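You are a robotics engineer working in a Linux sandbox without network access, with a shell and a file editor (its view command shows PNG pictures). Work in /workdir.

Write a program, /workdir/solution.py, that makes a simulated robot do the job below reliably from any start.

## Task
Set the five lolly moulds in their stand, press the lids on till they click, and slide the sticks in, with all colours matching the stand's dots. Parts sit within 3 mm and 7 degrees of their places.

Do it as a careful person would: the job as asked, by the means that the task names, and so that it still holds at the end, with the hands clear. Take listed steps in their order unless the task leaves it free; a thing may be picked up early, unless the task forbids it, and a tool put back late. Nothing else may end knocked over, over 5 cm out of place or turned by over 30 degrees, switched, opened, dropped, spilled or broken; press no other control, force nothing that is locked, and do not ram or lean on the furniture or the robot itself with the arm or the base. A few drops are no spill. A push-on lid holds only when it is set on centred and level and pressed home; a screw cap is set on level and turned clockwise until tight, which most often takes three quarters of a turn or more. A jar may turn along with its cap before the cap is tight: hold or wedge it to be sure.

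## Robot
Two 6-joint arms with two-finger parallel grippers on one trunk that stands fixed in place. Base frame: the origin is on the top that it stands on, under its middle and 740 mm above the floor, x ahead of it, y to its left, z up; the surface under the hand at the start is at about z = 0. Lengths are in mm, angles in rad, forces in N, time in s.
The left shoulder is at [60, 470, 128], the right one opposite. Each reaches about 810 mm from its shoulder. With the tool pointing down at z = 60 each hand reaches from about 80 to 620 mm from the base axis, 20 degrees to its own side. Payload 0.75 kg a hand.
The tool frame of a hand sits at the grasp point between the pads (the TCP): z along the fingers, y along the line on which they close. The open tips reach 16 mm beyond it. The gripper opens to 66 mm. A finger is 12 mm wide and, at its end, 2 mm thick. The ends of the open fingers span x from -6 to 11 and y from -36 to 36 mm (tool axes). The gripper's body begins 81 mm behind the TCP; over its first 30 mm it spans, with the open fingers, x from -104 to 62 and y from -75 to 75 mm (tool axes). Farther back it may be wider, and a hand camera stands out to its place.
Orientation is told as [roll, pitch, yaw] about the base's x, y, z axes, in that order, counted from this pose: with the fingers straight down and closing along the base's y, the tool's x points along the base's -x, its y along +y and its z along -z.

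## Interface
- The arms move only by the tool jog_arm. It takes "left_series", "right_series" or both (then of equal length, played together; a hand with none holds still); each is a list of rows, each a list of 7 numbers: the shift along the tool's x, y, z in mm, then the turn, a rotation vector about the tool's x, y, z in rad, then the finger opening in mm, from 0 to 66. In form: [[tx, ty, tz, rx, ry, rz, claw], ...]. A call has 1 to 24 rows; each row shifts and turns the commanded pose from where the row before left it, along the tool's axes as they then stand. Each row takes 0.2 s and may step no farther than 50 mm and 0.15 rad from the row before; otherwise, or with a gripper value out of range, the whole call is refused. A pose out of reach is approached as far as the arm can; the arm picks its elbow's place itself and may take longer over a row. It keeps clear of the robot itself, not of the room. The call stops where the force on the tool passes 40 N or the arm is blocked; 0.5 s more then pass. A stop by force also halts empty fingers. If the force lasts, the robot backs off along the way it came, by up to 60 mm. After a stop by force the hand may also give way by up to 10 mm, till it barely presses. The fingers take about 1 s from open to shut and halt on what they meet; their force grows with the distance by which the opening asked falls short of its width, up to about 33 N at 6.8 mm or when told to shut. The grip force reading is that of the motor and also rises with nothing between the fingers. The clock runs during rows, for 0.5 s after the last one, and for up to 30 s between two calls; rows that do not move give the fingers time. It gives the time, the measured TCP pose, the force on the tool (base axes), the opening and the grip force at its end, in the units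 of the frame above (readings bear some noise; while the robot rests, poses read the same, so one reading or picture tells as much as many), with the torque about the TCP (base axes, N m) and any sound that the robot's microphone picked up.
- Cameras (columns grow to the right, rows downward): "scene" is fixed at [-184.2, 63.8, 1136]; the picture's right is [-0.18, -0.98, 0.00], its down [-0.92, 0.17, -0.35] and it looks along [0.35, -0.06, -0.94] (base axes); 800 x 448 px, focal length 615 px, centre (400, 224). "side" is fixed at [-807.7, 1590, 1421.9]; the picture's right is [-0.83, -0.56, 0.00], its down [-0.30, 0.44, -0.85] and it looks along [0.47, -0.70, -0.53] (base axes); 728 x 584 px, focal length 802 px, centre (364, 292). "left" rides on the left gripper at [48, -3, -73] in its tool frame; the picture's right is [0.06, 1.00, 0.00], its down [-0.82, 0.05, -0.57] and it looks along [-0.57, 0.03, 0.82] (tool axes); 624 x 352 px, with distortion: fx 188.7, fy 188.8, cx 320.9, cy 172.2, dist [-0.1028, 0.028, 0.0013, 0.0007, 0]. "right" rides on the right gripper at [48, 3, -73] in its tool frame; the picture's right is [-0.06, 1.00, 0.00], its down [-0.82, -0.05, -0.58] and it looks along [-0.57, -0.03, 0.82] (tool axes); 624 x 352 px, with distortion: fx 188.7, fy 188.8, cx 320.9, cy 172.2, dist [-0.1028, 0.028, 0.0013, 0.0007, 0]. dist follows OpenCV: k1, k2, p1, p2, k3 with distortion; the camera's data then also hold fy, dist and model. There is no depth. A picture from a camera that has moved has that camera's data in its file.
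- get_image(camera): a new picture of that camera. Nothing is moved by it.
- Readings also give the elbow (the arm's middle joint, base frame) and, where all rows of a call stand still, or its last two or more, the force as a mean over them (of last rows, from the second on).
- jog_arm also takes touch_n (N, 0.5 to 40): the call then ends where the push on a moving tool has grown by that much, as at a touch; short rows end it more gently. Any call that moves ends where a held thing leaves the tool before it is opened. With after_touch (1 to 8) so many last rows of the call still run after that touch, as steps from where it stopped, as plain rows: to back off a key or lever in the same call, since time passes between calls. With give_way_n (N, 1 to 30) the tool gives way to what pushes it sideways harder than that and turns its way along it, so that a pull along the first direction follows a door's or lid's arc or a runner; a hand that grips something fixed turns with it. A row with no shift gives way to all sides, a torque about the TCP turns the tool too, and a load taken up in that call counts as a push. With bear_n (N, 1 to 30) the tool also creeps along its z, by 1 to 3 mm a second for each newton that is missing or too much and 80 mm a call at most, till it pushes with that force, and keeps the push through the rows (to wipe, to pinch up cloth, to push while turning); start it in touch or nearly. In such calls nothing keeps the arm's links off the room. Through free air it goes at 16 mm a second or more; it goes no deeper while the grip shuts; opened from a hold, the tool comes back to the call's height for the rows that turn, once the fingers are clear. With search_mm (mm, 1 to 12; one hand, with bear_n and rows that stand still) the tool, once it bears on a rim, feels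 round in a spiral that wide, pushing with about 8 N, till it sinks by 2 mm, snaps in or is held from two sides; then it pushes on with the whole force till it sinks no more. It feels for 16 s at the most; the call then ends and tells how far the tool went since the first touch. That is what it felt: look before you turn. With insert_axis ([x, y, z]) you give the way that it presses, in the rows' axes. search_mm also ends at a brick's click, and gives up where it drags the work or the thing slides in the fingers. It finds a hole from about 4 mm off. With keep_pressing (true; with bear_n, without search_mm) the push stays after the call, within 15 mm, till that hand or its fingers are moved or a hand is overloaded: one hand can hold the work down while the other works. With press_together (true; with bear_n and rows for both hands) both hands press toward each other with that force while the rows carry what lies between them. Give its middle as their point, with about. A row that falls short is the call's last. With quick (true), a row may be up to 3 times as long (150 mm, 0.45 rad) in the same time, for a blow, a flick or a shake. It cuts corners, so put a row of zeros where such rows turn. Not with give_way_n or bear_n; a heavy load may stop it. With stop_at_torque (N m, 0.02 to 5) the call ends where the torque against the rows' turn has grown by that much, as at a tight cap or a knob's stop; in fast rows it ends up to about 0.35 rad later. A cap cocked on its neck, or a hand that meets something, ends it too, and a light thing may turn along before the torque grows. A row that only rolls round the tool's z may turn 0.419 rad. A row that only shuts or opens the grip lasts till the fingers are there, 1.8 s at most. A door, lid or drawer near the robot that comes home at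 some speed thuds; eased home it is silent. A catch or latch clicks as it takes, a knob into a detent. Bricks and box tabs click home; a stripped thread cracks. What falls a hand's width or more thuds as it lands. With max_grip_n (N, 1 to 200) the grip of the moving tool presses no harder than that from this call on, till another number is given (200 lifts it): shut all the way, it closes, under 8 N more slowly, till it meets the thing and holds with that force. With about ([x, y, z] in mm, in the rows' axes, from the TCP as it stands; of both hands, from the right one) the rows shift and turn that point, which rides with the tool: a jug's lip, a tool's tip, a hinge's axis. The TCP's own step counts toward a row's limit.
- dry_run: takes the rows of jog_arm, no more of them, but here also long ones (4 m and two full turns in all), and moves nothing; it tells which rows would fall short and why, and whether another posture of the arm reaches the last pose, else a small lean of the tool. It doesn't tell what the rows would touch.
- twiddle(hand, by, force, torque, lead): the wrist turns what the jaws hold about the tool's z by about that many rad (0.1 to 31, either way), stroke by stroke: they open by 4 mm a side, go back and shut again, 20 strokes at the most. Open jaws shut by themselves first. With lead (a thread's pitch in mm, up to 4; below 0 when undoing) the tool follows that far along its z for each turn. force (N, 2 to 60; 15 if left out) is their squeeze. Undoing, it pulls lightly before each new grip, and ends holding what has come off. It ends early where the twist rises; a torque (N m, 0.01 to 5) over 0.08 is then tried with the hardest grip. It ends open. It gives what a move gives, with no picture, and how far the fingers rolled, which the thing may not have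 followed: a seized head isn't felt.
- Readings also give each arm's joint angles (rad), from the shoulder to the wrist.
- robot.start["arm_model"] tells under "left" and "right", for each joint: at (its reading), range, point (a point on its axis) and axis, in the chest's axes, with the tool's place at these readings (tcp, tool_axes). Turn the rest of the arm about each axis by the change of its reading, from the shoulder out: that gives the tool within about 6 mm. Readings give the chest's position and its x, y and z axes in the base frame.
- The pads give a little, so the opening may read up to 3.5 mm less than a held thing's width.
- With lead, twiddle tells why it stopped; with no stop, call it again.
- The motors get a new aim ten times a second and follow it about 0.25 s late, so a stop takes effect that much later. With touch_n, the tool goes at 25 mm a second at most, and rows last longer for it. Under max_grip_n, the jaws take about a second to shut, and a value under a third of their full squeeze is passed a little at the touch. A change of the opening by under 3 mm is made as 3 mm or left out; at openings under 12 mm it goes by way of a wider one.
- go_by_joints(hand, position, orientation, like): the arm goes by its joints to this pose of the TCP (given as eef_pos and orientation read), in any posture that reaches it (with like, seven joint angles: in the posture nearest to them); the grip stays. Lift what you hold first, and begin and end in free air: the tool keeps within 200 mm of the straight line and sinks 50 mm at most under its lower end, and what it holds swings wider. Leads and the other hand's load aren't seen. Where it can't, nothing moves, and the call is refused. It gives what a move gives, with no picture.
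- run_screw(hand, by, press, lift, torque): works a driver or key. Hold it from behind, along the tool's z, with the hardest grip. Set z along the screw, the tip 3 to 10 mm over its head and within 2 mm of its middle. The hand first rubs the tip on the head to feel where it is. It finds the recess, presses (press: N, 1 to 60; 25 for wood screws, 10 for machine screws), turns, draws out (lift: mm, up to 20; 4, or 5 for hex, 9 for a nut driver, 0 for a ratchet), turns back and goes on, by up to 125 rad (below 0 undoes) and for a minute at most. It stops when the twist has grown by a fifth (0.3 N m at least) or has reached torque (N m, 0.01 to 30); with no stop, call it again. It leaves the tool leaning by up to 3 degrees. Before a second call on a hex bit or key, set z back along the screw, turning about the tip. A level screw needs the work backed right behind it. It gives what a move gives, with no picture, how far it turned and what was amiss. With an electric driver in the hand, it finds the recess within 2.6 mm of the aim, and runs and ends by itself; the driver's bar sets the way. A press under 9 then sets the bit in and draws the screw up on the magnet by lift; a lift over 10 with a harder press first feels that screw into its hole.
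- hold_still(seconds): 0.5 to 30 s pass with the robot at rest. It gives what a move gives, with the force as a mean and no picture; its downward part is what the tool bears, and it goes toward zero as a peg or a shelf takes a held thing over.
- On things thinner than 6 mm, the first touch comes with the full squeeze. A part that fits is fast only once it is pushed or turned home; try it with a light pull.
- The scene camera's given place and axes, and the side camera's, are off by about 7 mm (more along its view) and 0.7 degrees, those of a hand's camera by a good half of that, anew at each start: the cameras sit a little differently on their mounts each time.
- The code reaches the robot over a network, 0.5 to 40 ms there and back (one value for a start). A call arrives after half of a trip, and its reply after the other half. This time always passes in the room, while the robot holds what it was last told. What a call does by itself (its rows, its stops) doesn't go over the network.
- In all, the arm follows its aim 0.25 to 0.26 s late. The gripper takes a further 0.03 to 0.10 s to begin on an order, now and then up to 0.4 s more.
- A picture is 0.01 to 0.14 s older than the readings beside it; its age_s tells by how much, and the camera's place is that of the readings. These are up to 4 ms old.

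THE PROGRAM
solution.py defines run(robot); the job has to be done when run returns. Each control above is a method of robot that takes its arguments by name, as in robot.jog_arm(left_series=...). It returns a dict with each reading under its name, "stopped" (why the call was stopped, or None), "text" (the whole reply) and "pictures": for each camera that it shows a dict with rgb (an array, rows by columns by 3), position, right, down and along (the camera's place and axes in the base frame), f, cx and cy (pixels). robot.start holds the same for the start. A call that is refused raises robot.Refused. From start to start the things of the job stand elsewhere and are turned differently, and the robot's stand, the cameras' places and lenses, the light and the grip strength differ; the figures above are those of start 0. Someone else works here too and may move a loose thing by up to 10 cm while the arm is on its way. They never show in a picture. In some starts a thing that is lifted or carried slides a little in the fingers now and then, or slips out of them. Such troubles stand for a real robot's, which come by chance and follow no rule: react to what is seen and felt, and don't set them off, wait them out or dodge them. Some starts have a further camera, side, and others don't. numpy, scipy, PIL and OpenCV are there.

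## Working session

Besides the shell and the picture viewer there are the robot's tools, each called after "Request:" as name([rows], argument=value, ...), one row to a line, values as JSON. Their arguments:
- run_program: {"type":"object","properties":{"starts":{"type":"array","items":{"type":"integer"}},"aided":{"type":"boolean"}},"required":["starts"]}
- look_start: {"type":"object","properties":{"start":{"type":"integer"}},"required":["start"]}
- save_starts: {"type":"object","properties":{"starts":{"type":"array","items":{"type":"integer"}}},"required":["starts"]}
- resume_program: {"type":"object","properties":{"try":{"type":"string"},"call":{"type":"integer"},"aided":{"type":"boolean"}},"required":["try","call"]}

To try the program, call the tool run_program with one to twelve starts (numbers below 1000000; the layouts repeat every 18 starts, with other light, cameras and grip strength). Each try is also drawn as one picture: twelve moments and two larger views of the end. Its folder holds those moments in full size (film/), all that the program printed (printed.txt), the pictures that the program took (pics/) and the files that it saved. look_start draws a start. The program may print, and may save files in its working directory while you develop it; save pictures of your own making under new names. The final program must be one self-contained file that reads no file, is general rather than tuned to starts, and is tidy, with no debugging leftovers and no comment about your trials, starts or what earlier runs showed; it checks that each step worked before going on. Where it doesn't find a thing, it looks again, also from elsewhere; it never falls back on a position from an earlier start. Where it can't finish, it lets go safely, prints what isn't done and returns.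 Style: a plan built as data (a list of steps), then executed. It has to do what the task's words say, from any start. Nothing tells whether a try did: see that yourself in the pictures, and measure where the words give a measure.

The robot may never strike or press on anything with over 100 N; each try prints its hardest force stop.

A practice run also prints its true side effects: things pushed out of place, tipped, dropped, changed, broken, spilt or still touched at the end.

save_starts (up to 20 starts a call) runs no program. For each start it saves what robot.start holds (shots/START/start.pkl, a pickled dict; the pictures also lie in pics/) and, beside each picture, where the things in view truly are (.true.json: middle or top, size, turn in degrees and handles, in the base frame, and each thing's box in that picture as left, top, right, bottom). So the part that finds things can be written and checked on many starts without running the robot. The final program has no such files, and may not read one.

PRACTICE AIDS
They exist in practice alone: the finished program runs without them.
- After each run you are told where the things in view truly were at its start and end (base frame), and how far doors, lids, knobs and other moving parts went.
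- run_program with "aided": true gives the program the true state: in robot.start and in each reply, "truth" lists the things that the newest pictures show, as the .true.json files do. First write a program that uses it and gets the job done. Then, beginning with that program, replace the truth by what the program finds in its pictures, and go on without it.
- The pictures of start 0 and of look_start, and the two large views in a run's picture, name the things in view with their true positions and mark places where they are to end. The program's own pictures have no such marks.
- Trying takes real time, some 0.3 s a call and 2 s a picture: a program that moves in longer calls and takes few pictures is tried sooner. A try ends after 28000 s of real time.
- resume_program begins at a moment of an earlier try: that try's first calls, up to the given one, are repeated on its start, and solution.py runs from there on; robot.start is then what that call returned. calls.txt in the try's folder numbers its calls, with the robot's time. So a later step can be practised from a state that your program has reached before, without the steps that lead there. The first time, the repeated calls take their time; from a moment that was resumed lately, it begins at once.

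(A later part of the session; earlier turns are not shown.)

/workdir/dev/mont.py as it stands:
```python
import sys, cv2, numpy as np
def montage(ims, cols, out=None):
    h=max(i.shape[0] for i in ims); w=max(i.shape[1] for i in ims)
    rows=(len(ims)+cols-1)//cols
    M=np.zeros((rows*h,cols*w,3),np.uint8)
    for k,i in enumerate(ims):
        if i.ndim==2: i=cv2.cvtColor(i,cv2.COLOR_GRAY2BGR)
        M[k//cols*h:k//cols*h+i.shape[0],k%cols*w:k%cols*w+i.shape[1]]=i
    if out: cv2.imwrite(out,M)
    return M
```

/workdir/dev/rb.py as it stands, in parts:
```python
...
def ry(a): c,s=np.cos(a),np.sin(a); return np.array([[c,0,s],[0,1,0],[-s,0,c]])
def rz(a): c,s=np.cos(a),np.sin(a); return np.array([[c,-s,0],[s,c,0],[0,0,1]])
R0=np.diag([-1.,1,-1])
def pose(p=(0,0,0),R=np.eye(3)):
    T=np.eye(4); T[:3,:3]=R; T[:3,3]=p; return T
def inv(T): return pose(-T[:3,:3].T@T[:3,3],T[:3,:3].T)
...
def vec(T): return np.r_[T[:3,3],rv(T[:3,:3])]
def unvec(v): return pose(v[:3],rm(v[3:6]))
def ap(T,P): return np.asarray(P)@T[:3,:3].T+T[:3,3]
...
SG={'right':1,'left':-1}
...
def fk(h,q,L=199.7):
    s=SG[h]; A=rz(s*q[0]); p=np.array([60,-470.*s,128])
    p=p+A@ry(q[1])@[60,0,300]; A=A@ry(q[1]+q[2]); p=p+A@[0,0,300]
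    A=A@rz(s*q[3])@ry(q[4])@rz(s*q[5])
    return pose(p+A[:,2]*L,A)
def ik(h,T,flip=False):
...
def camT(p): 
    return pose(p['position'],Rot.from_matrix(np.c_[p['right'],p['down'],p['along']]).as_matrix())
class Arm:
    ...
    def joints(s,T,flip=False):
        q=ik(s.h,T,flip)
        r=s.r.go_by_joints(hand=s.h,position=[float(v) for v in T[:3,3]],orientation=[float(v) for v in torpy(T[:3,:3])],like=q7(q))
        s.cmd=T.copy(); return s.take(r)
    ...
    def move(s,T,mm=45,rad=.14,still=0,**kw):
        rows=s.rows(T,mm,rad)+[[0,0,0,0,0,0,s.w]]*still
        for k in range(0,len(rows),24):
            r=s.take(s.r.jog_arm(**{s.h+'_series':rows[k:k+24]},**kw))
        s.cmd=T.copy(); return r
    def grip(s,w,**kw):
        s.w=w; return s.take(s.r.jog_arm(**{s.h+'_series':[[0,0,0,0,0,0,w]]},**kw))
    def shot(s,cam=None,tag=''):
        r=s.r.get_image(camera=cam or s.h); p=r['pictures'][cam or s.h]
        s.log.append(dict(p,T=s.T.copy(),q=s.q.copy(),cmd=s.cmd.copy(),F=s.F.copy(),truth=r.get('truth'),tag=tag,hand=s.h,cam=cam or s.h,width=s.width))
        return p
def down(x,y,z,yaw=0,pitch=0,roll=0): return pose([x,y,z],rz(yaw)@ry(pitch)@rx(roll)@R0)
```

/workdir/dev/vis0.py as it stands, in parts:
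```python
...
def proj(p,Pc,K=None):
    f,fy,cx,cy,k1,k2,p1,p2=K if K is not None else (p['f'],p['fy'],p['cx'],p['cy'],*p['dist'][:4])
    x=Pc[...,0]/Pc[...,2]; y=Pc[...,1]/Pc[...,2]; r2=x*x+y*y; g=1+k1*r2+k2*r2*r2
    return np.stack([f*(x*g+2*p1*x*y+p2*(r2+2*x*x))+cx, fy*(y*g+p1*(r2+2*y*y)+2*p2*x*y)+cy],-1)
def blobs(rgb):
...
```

```bash
cd /workdir; cat >> dev/rb.py <<'E'
DQ2=np.array([-0.038,-0.011,0.007,0.086,0.007,0.053])
def cmdfor(h,T,dq,flip=False,sag=1):
    q=ik(h,T,flip); return fk(h,q-dq-sag*np.array([0,.015,.009,0,0,0]))
def lookat(target,dist,az,el,up=22):
    """tool pose whose camera sees target 'up' degrees above its axis; az: heading of the camera, el: degrees below level"""
    az=np.radians(az); el=np.radians(el); d=np.array([np.cos(az)*np.cos(el),np.sin(az)*np.cos(el),-np.sin(el)])
    c=np.array(target)-dist*d; pitch=el-np.radians(90-35+up)
    R=rz(az)@ry(pitch)@R0
    return pose(c-R@[48,3,-73],R)
E
cat > solution.py <<'E'
import sys; sys.path.insert(0,'/workdir/dev')
from rb import *
def run(robot):
    L=Arm(robot,'left'); R=Arm(robot,'right')
    L.joints(down(300,400,300))
    R.joints(down(300,-250,280))
    def go(T,tag=None,cam=None):
        R.move(cmdfor('right',T,DQ2),still=1)
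        if tag: R.shot(cam,tag)
    for p in [(300,-250,280,0,0,0),(300,-165,220,0,0,0),(305,-165,170,1.57,0,0),(305,-165,240,1.57,-.3,0),(305,-165,240,0,.3,0),(305,-165,240,0,0,.3),(305,-165,180,-1.57,0,0)]: go(down(*p),'stand')
    go(down(330,-480,200))
    for yaw in (-127,-37,53):
        for z,dx in ((90,15),(45,15),(30,0)):
            a=np.radians(yaw); go(down(338+dx*np.cos(a),-482+dx*np.sin(a),z+(40 if yaw==53 else 0),a),'lid')
        go(down(330,-480,200,a))
    for az,el,d in ((0,75,130),(0,55,160),(0,35,190),(60,70,140),(90,70,130),(-60,70,140)):
        T=lookat([409,-311,105],d,az,el); go(T,'stick')
    go(down(300,-100,250,0.5))
    for az,el,d in ((90,80,170),(90,60,170),(45,75,170),(0,80,170),(0,60,170),(-40,75,170)):
        T=lookat([264,54,12],d,az,el)
        if ik('right',T) is not None: go(T,'mould')
        else: print('no',az,el)
    go(down(300,-100,250,0.5))
    for yaw in (0,1.57-.4,-.4,-.4+.785,2.74):
        go(down(250,-430,280,yaw),'grip','scene')
    go(down(250,-430,280,-.4)); R.grip(0); R.grip(0); R.shot('scene','grip');R.shot(None,'closed')
    go(down(250,-430,280,1.17),'grip','scene')
    R.grip(30);R.grip(30); R.shot('scene','grip');R.shot(None,'closed')
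    pickle.dump(R.log,open('log.pkl','wb'))
E

```

```text
(no output)
```

Request:
run_program(starts=[2])

```text
start 2: the program ran to its end; ended at 99 s after 83 calls; force stops 0; side effects: none; picture: runs/005_start2/film.png
truly, at the start (base frame, mm): lolly mould middle [158.0, 31.0, 12.0], turned 115.0 degrees; lolly stick middle [411.0, -345.0, 58.0], turned -86.0 degrees; lolly mould middle [264.0, 54.0, 12.0], turned 94.0 degrees; lolly stick middle [405.0, -243.0, 58.0], turned -86.0 degrees; lolly mould middle [415.0, 57.0, 12.0], turned 75.0 degrees; lolly stick middle [414.0, -379.0, 58.0], turned -86.0 degrees; lolly mould middle [168.0, 172.0, 12.0], turned 90.0 degrees; lolly stick middle [409.0, -311.0, 58.0], turned -86.0 degrees; lolly mould middle [338.0, 186.0, 12.0], turned 81.0 degrees; lolly stick middle [407.0, -277.0, 58.0], turned -86.0 degrees; mould lid middle [338.0, -482.0, 9.0], turned 143.0 degrees; mould lid middle [179.0, -264.0, 9.0], turned 52.0 degrees; mould lid middle [116.0, -177.0, 9.0], turned 143.0 degrees; mould lid middle [179.0, -71.0, 9.0], turned -141.0 degrees; mould lid middle [244.0, -383.0, 9.0], turned -151.0 degrees; lolly stand middle [305.0, -165.0, 42.0], turned -90.0 degrees
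truly, at the end (base frame, mm): lolly mould middle [158.0, 31.0, 12.0], turned 115.0 degrees; lolly stick middle [411.0, -345.0, 58.0], turned -86.0 degrees; lolly mould middle [264.0, 54.0, 12.0], turned 94.0 degrees; lolly stick middle [405.0, -243.0, 58.0], turned -86.0 degrees; lolly mould middle [415.0, 57.0, 12.0], turned 75.0 degrees; lolly stick middle [414.0, -379.0, 58.0], turned -86.0 degrees; lolly mould middle [168.0, 172.0, 12.0], turned 90.0 degrees; lolly stick middle [409.0, -311.0, 58.0], turned -86.0 degrees; lolly mould middle [338.0, 186.0, 12.0], turned 81.0 degrees; lolly stick middle [407.0, -277.0, 58.0], turned -86.0 degrees; mould lid middle [245.0, -492.0, 9.0], turned 140.0 degrees; mould lid middle [179.0, -264.0, 9.0], turned 52.0 degrees; mould lid middle [116.0, -177.0, 9.0], turned 143.0 degrees; mould lid middle [179.0, -71.0, 9.0], turned -141.0 degrees; mould lid middle [244.0, -383.0, 9.0], turned -151.0 degrees; short divider middle [349.0, 375.0, 35.0], turned -90.0 degrees
no 90 80
```

```bash
cd /workdir; cat > dev/show.py <<'E'
import sys; sys.path.insert(0,'/workdir/dev')
from mont import *; import pickle
L=pickle.load(open(sys.argv[1],'rb')); ks=eval(sys.argv[2]); cols=int(sys.argv[3]); crop=eval(sys.argv[4]) if len(sys.argv)>4 else None; z=float(sys.argv[5]) if len(sys.argv)>5 else 1
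ims=[]
for k in ks:
    i=L[k]['rgb'][:,:,::-1].copy()
    if crop: i=i[crop[1]:crop[3],crop[0]:crop[2]]
    i=cv2.resize(i,None,fx=z,fy=z,interpolation=cv2.INTER_CUBIC); cv2.putText(i,str(k)+' '+str(L[k].get('tag','')),(10,i.shape[0]-10),0,.7,(0,255,255),2); ims.append(i)
montage(ims,cols,'v/a.png'); print(len(L))
E
python3 dev/show.py runs/005_start2/log.pkl "[7,8,9,12,16,17,18,19,20,21,22,23,24,25,26]" 3 "(0,0,624,260)"
```

```text
37
```

View /workdir/v/a.png

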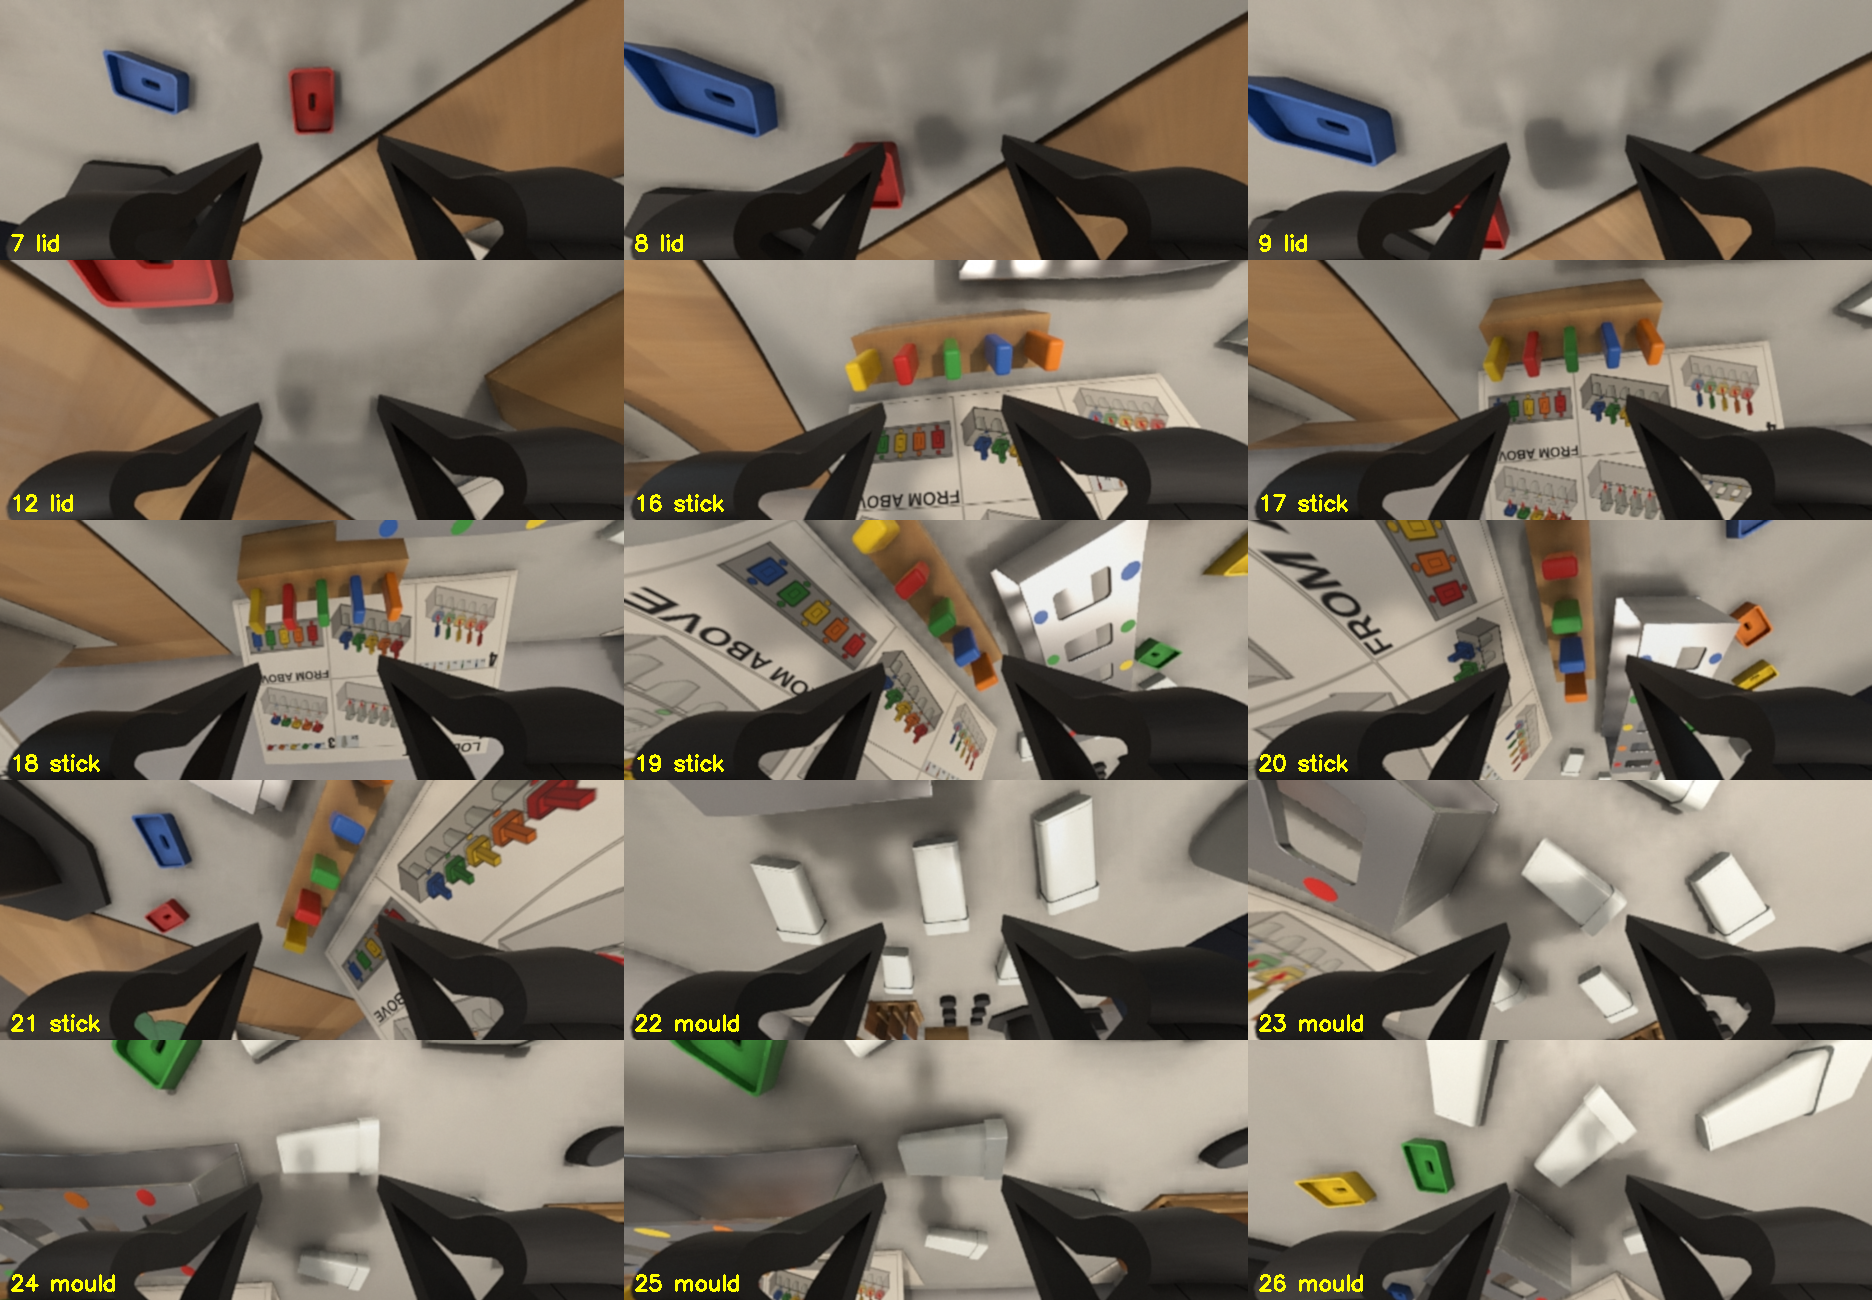

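```bash
cd /workdir; python3 dev/show.py runs/005_start2/log.pkl "[27,28,29,30,31,32,34,35]" 4 "(330,0,650,330)" 1.5
```

```text
37
```

View /workdir/v/a.png

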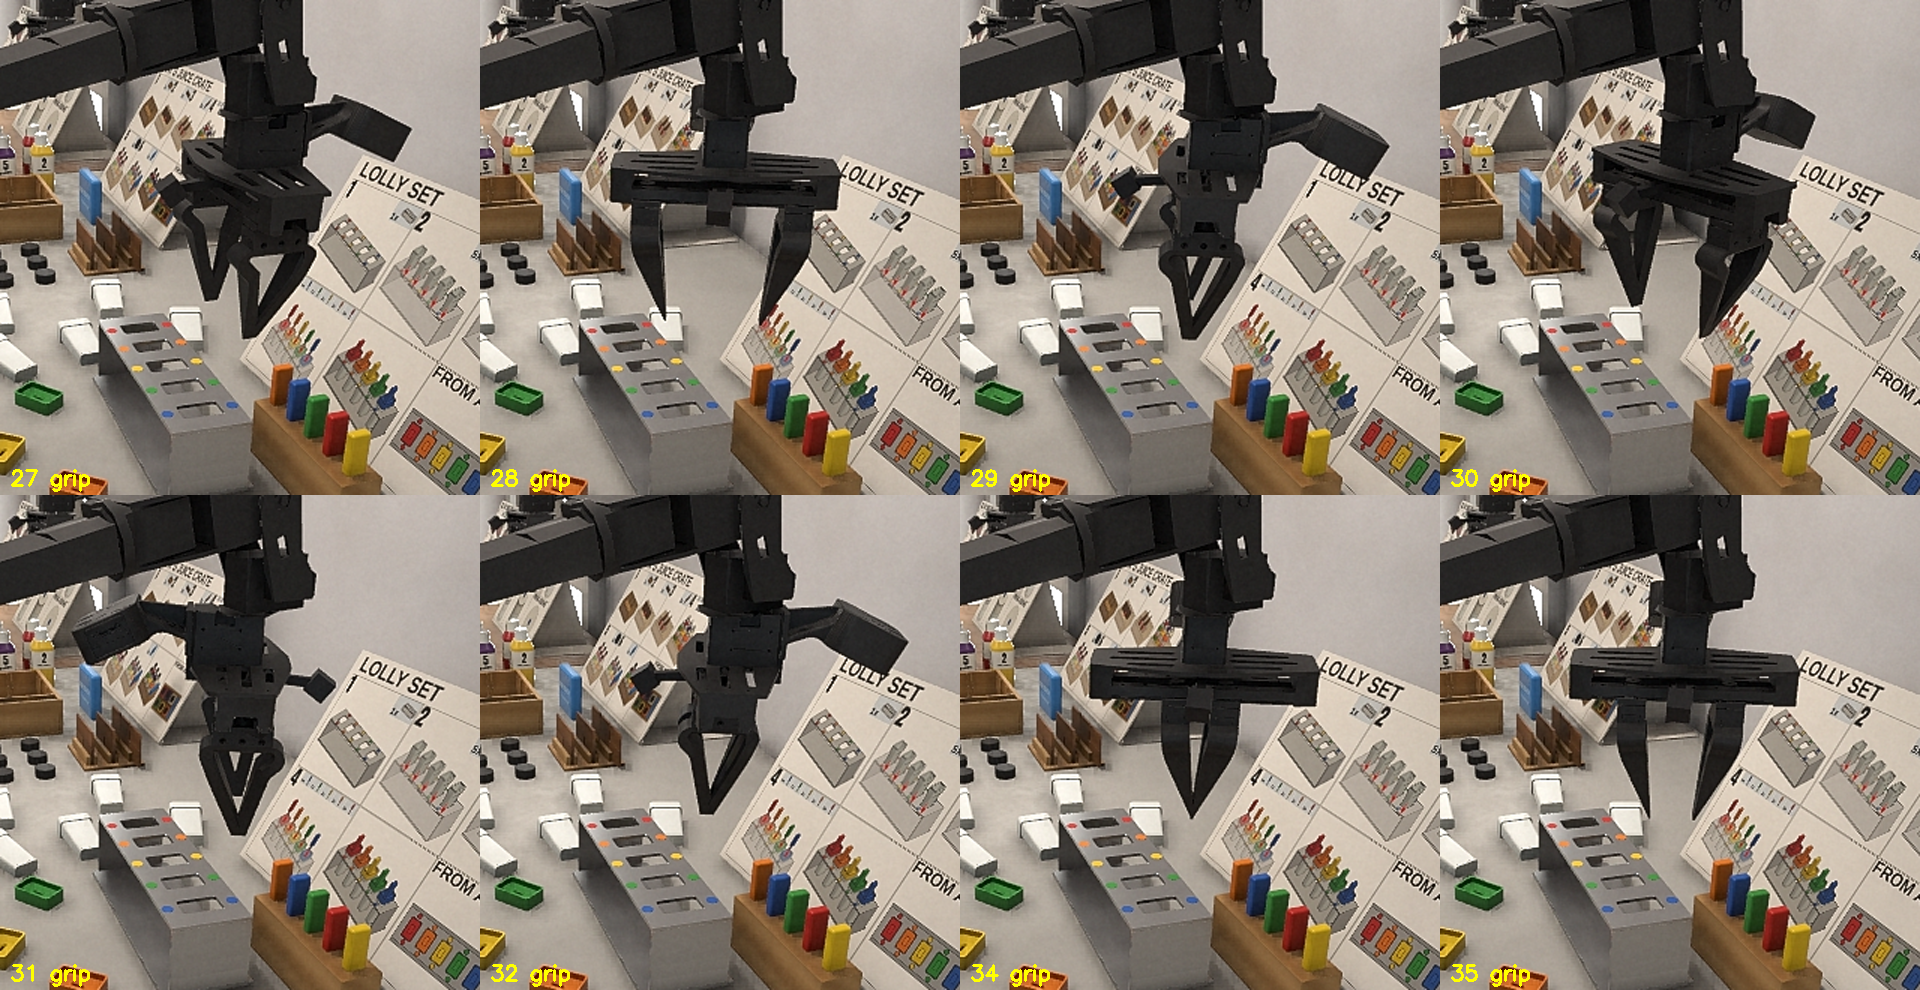

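```bash
cd /workdir; cat > dev/cal0.py <<'E'
from vis0 import *
cols=['red','orange','yellow','green','blue']
DOTS=np.array([[s*34.5,(2-i)*50,84] for i in range(5) for s in(-1,1)],float)
def MN(h): return pose([48,3*SG[h],-73],np.c_[[-.06*SG[h],1,0],[-.82,-.05*SG[h],-.58],[-.57,-.03*SG[h],.82]])
def K_(p): return (p['f'],p.get('fy',p['f']),p['cx']-.5,p['cy']-.5,*p.get('dist',np.zeros(4))[:4])
def match(p,C,S,far=70):
    B=blobs(p['rgb']); u=proj(p,ap(inv(C)@S,DOTS),K_(p)); best=(0,{})
    cand=[(j,b) for j in range(10) for b in B if b[0]==cols[j//2] and np.linalg.norm(b[1]-u[j])<far]
    for j,b in cand:
        sh=b[1]-u[j]; m={}
        for j2,b2 in cand:
            e=np.linalg.norm(b2[1]-u[j2]-sh)
            if e<far/5 and (j2 not in m or e<m[j2][0]): m[j2]=(e,b2)
        sc=len(m)-np.linalg.norm(sh)/100
        if sc>best[0]: best=(sc,m)
    return np.array(list(best[1])),np.array([v[1][1] for v in best[1].values()])
def calib(L,h,S0,dq0=np.zeros(6),fixS=False):
    M=unvec(np.mean([vec(inv(p['T'])@camT(p)) for p in L],0))
    Q=[ik(h,camT(p)@inv(M),p['q'][4]<0) for p in L]; ob=[match(p,fk(h,q+dq0)@M,S0) for p,q in zip(L,Q)]
    sig=np.r_[[.1]*6,[5]*3,[.008]*3,[.3,.3,.005] if not fixS else [1e-3,1e-3,1e-5]]
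    def res(z):
        x=z*sig; S=S0@pose([x[12],x[13],0],rz(x[14])); r=[]
        for p,q,(j,u) in zip(L,Q,ob):
            if len(j)>3: r.append((proj(p,ap(inv(fk(h,q+x[:6])@M@unvec(x[6:12]))@S,DOTS[j]),K_(p))-u).ravel())
        return np.concatenate(r+[z*.1])
    s=least_squares(res,np.r_[dq0/.1,np.zeros(9)],loss='soft_l1',f_scale=.3); x=s.x*sig
    print(h,'cal',x,'med',np.median(abs(s.fun[:-15])),[len(j) for j,u in ob])
    cam=lambda p: fk(h,ik(h,camT(p)@inv(M),p['q'][4]<0)+x[:6])@M@unvec(x[6:12])
    tool=lambda p: fk(h,ik(h,camT(p)@inv(M),p['q'][4]<0)+x[:6])
    return cam,tool,S0@pose([x[12],x[13],0],rz(x[14])),x
E
cat > dev/carve.py <<'E'
import sys; sys.path.insert(0,'/workdir/dev')
from cal0 import *
L=pickle.load(open('runs/005_start2/log.pkl','rb'))
cam,tool,S,x=calib(L[:7],'right',pose([305,-165,0]),DQ2)
for p in L:
    if p['cam']=='right': p['C']=cam(p); p['Tt']=tool(p)
    else: p['Tt']=fk('right',ik('right',p['T'])+x[:6])
pickle.dump((L,S),open('dev/d5.pkl','wb'))
p=L[29]; C=camT(p); j,u=match(p,C,S,30); print(j)
s=least_squares(lambda z:np.r_[(proj(p,ap(inv(C@unvec(z))@S,DOTS[j]),K_(p))-u).ravel(),z[:3]/7*.1,z[3:]/.012*.1],np.zeros(6)); print(s.x,s.fun.std()); C=C@unvec(s.x)
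out=[]
for k,ax in ((29,0),(28,1),(34,1)):
    p=L[k]; g=np.mgrid[40:-220:-.33,-120:120:.33]; P=np.zeros(g.shape[1:]+(3,)); P[...,2]=g[0]; P[...,ax]=g[1]
    if ax==0: P[...,1]=0
    u=proj(p,ap(inv(C)@p['Tt'],P),K_(p)).astype(np.float32)
    im=cv2.remap((255*(p['rgb'][:,:,::-1]/255.)**.5).astype(np.uint8),u[...,0],u[...,1],cv2.INTER_CUBIC)[::-1].copy()
    for v in range(-120,121,20): cv2.line(im,(int((v+120)/.33),0),(int((v+120)/.33),800),(0,200,0) if v else (0,0,255),1); cv2.putText(im,str(v),(int((v+120)/.33),780),0,.45,(0,0,255))
    for v in range(-220,41,20): y=int((v+220)/.33); cv2.line(im,(0,y),(800,y),(0,200,0) if v else (0,0,255),1); cv2.putText(im,str(v),(0,y),0,.45,(0,0,255))
    out.append(im)
cv2.imwrite('v/a.png',np.hstack(out))
E
python3 dev/carve.py
```

```text
right cal [-0.04  -0.01   0.006  0.088  0.008  0.055  1.271 -0.265 -6.164  0.003 -0.001 -0.001  0.462  1.041 -0.017] med 0.06667054249803073 [10, 10, 8, 6, 8, 10, 7]
[5]
[-1.11  -5.023  0.188  0.014 -0.003 -0.001] 0.049899532155935504
```

View /workdir/v/a.png

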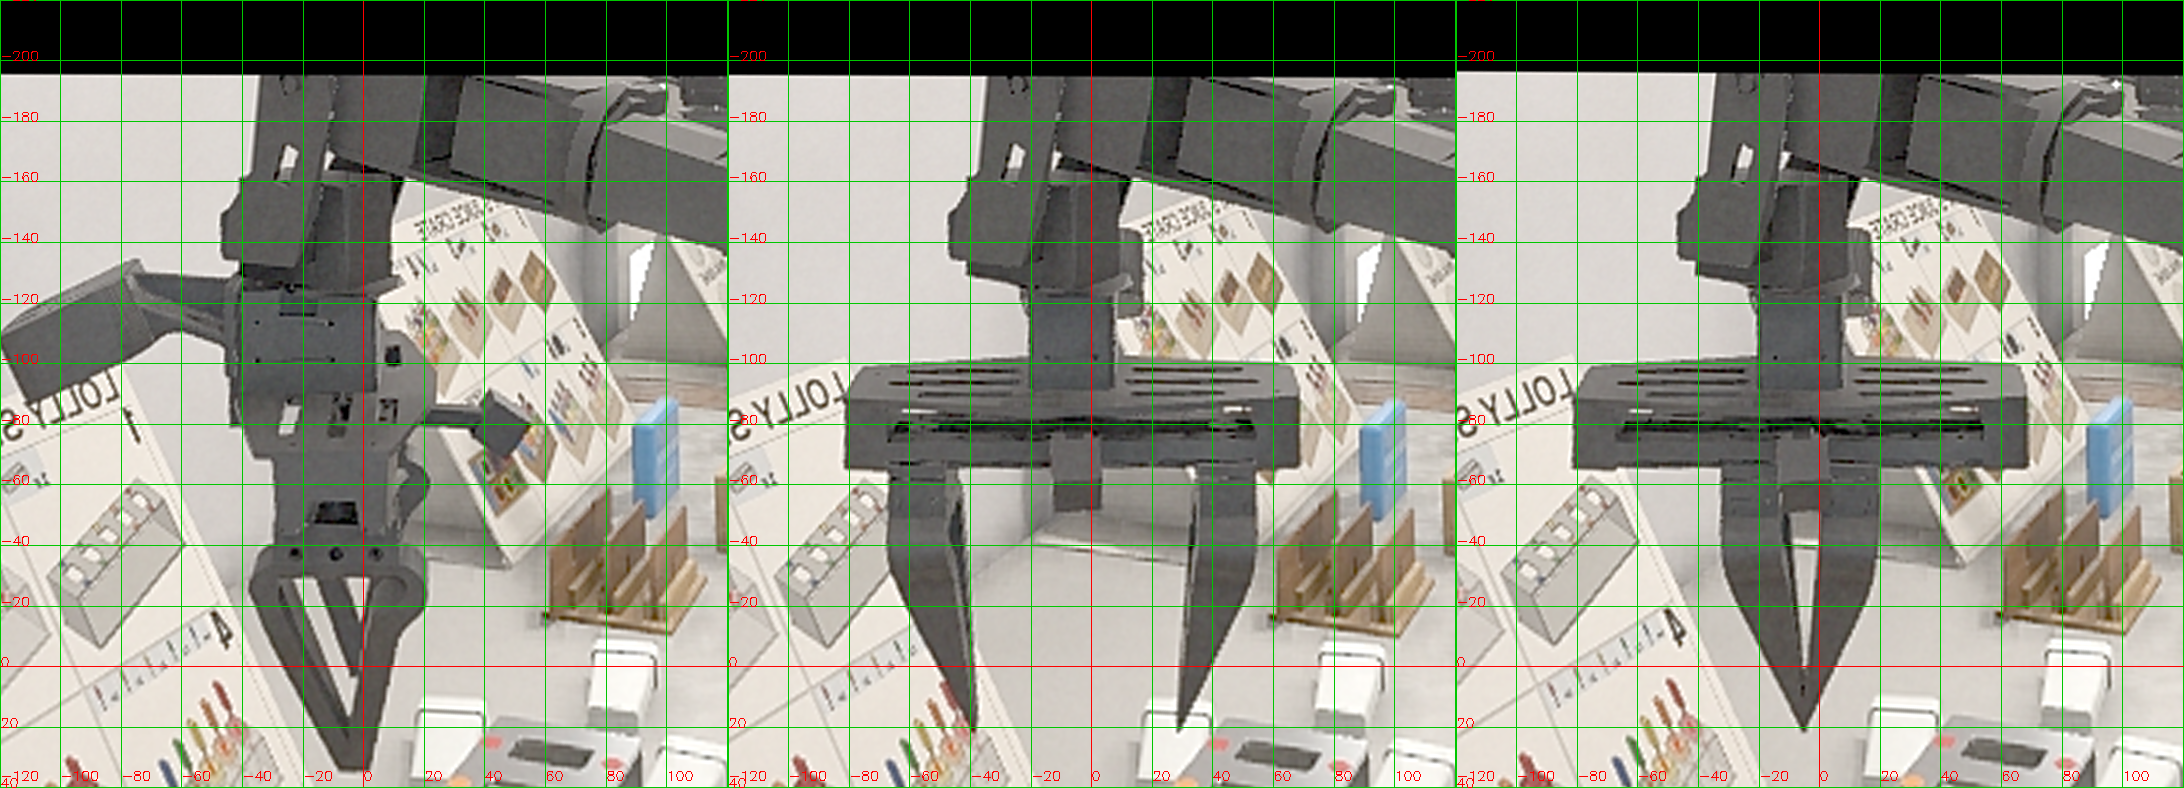

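```bash
cd /workdir; python3 -c "
import sys; sys.path.insert(0,'dev')
from mont import *; import pickle
L,S=pickle.load(open('dev/d5.pkl','rb'))
def z(k,x0,y0,w=120,h=100,f=5): return cv2.resize(L[k]['rgb'][y0:y0+h,x0:x0+w,::-1],None,fx=f,fy=f,interpolation=cv2.INTER_CUBIC)
montage([z(7,255,50),z(9,30,75),z(16,260,50),z(22,380,10,144,120,4.16),z(22,260,55),z(23,260,50)],3,'v/a.png')
"
```

```text
(no output)
```

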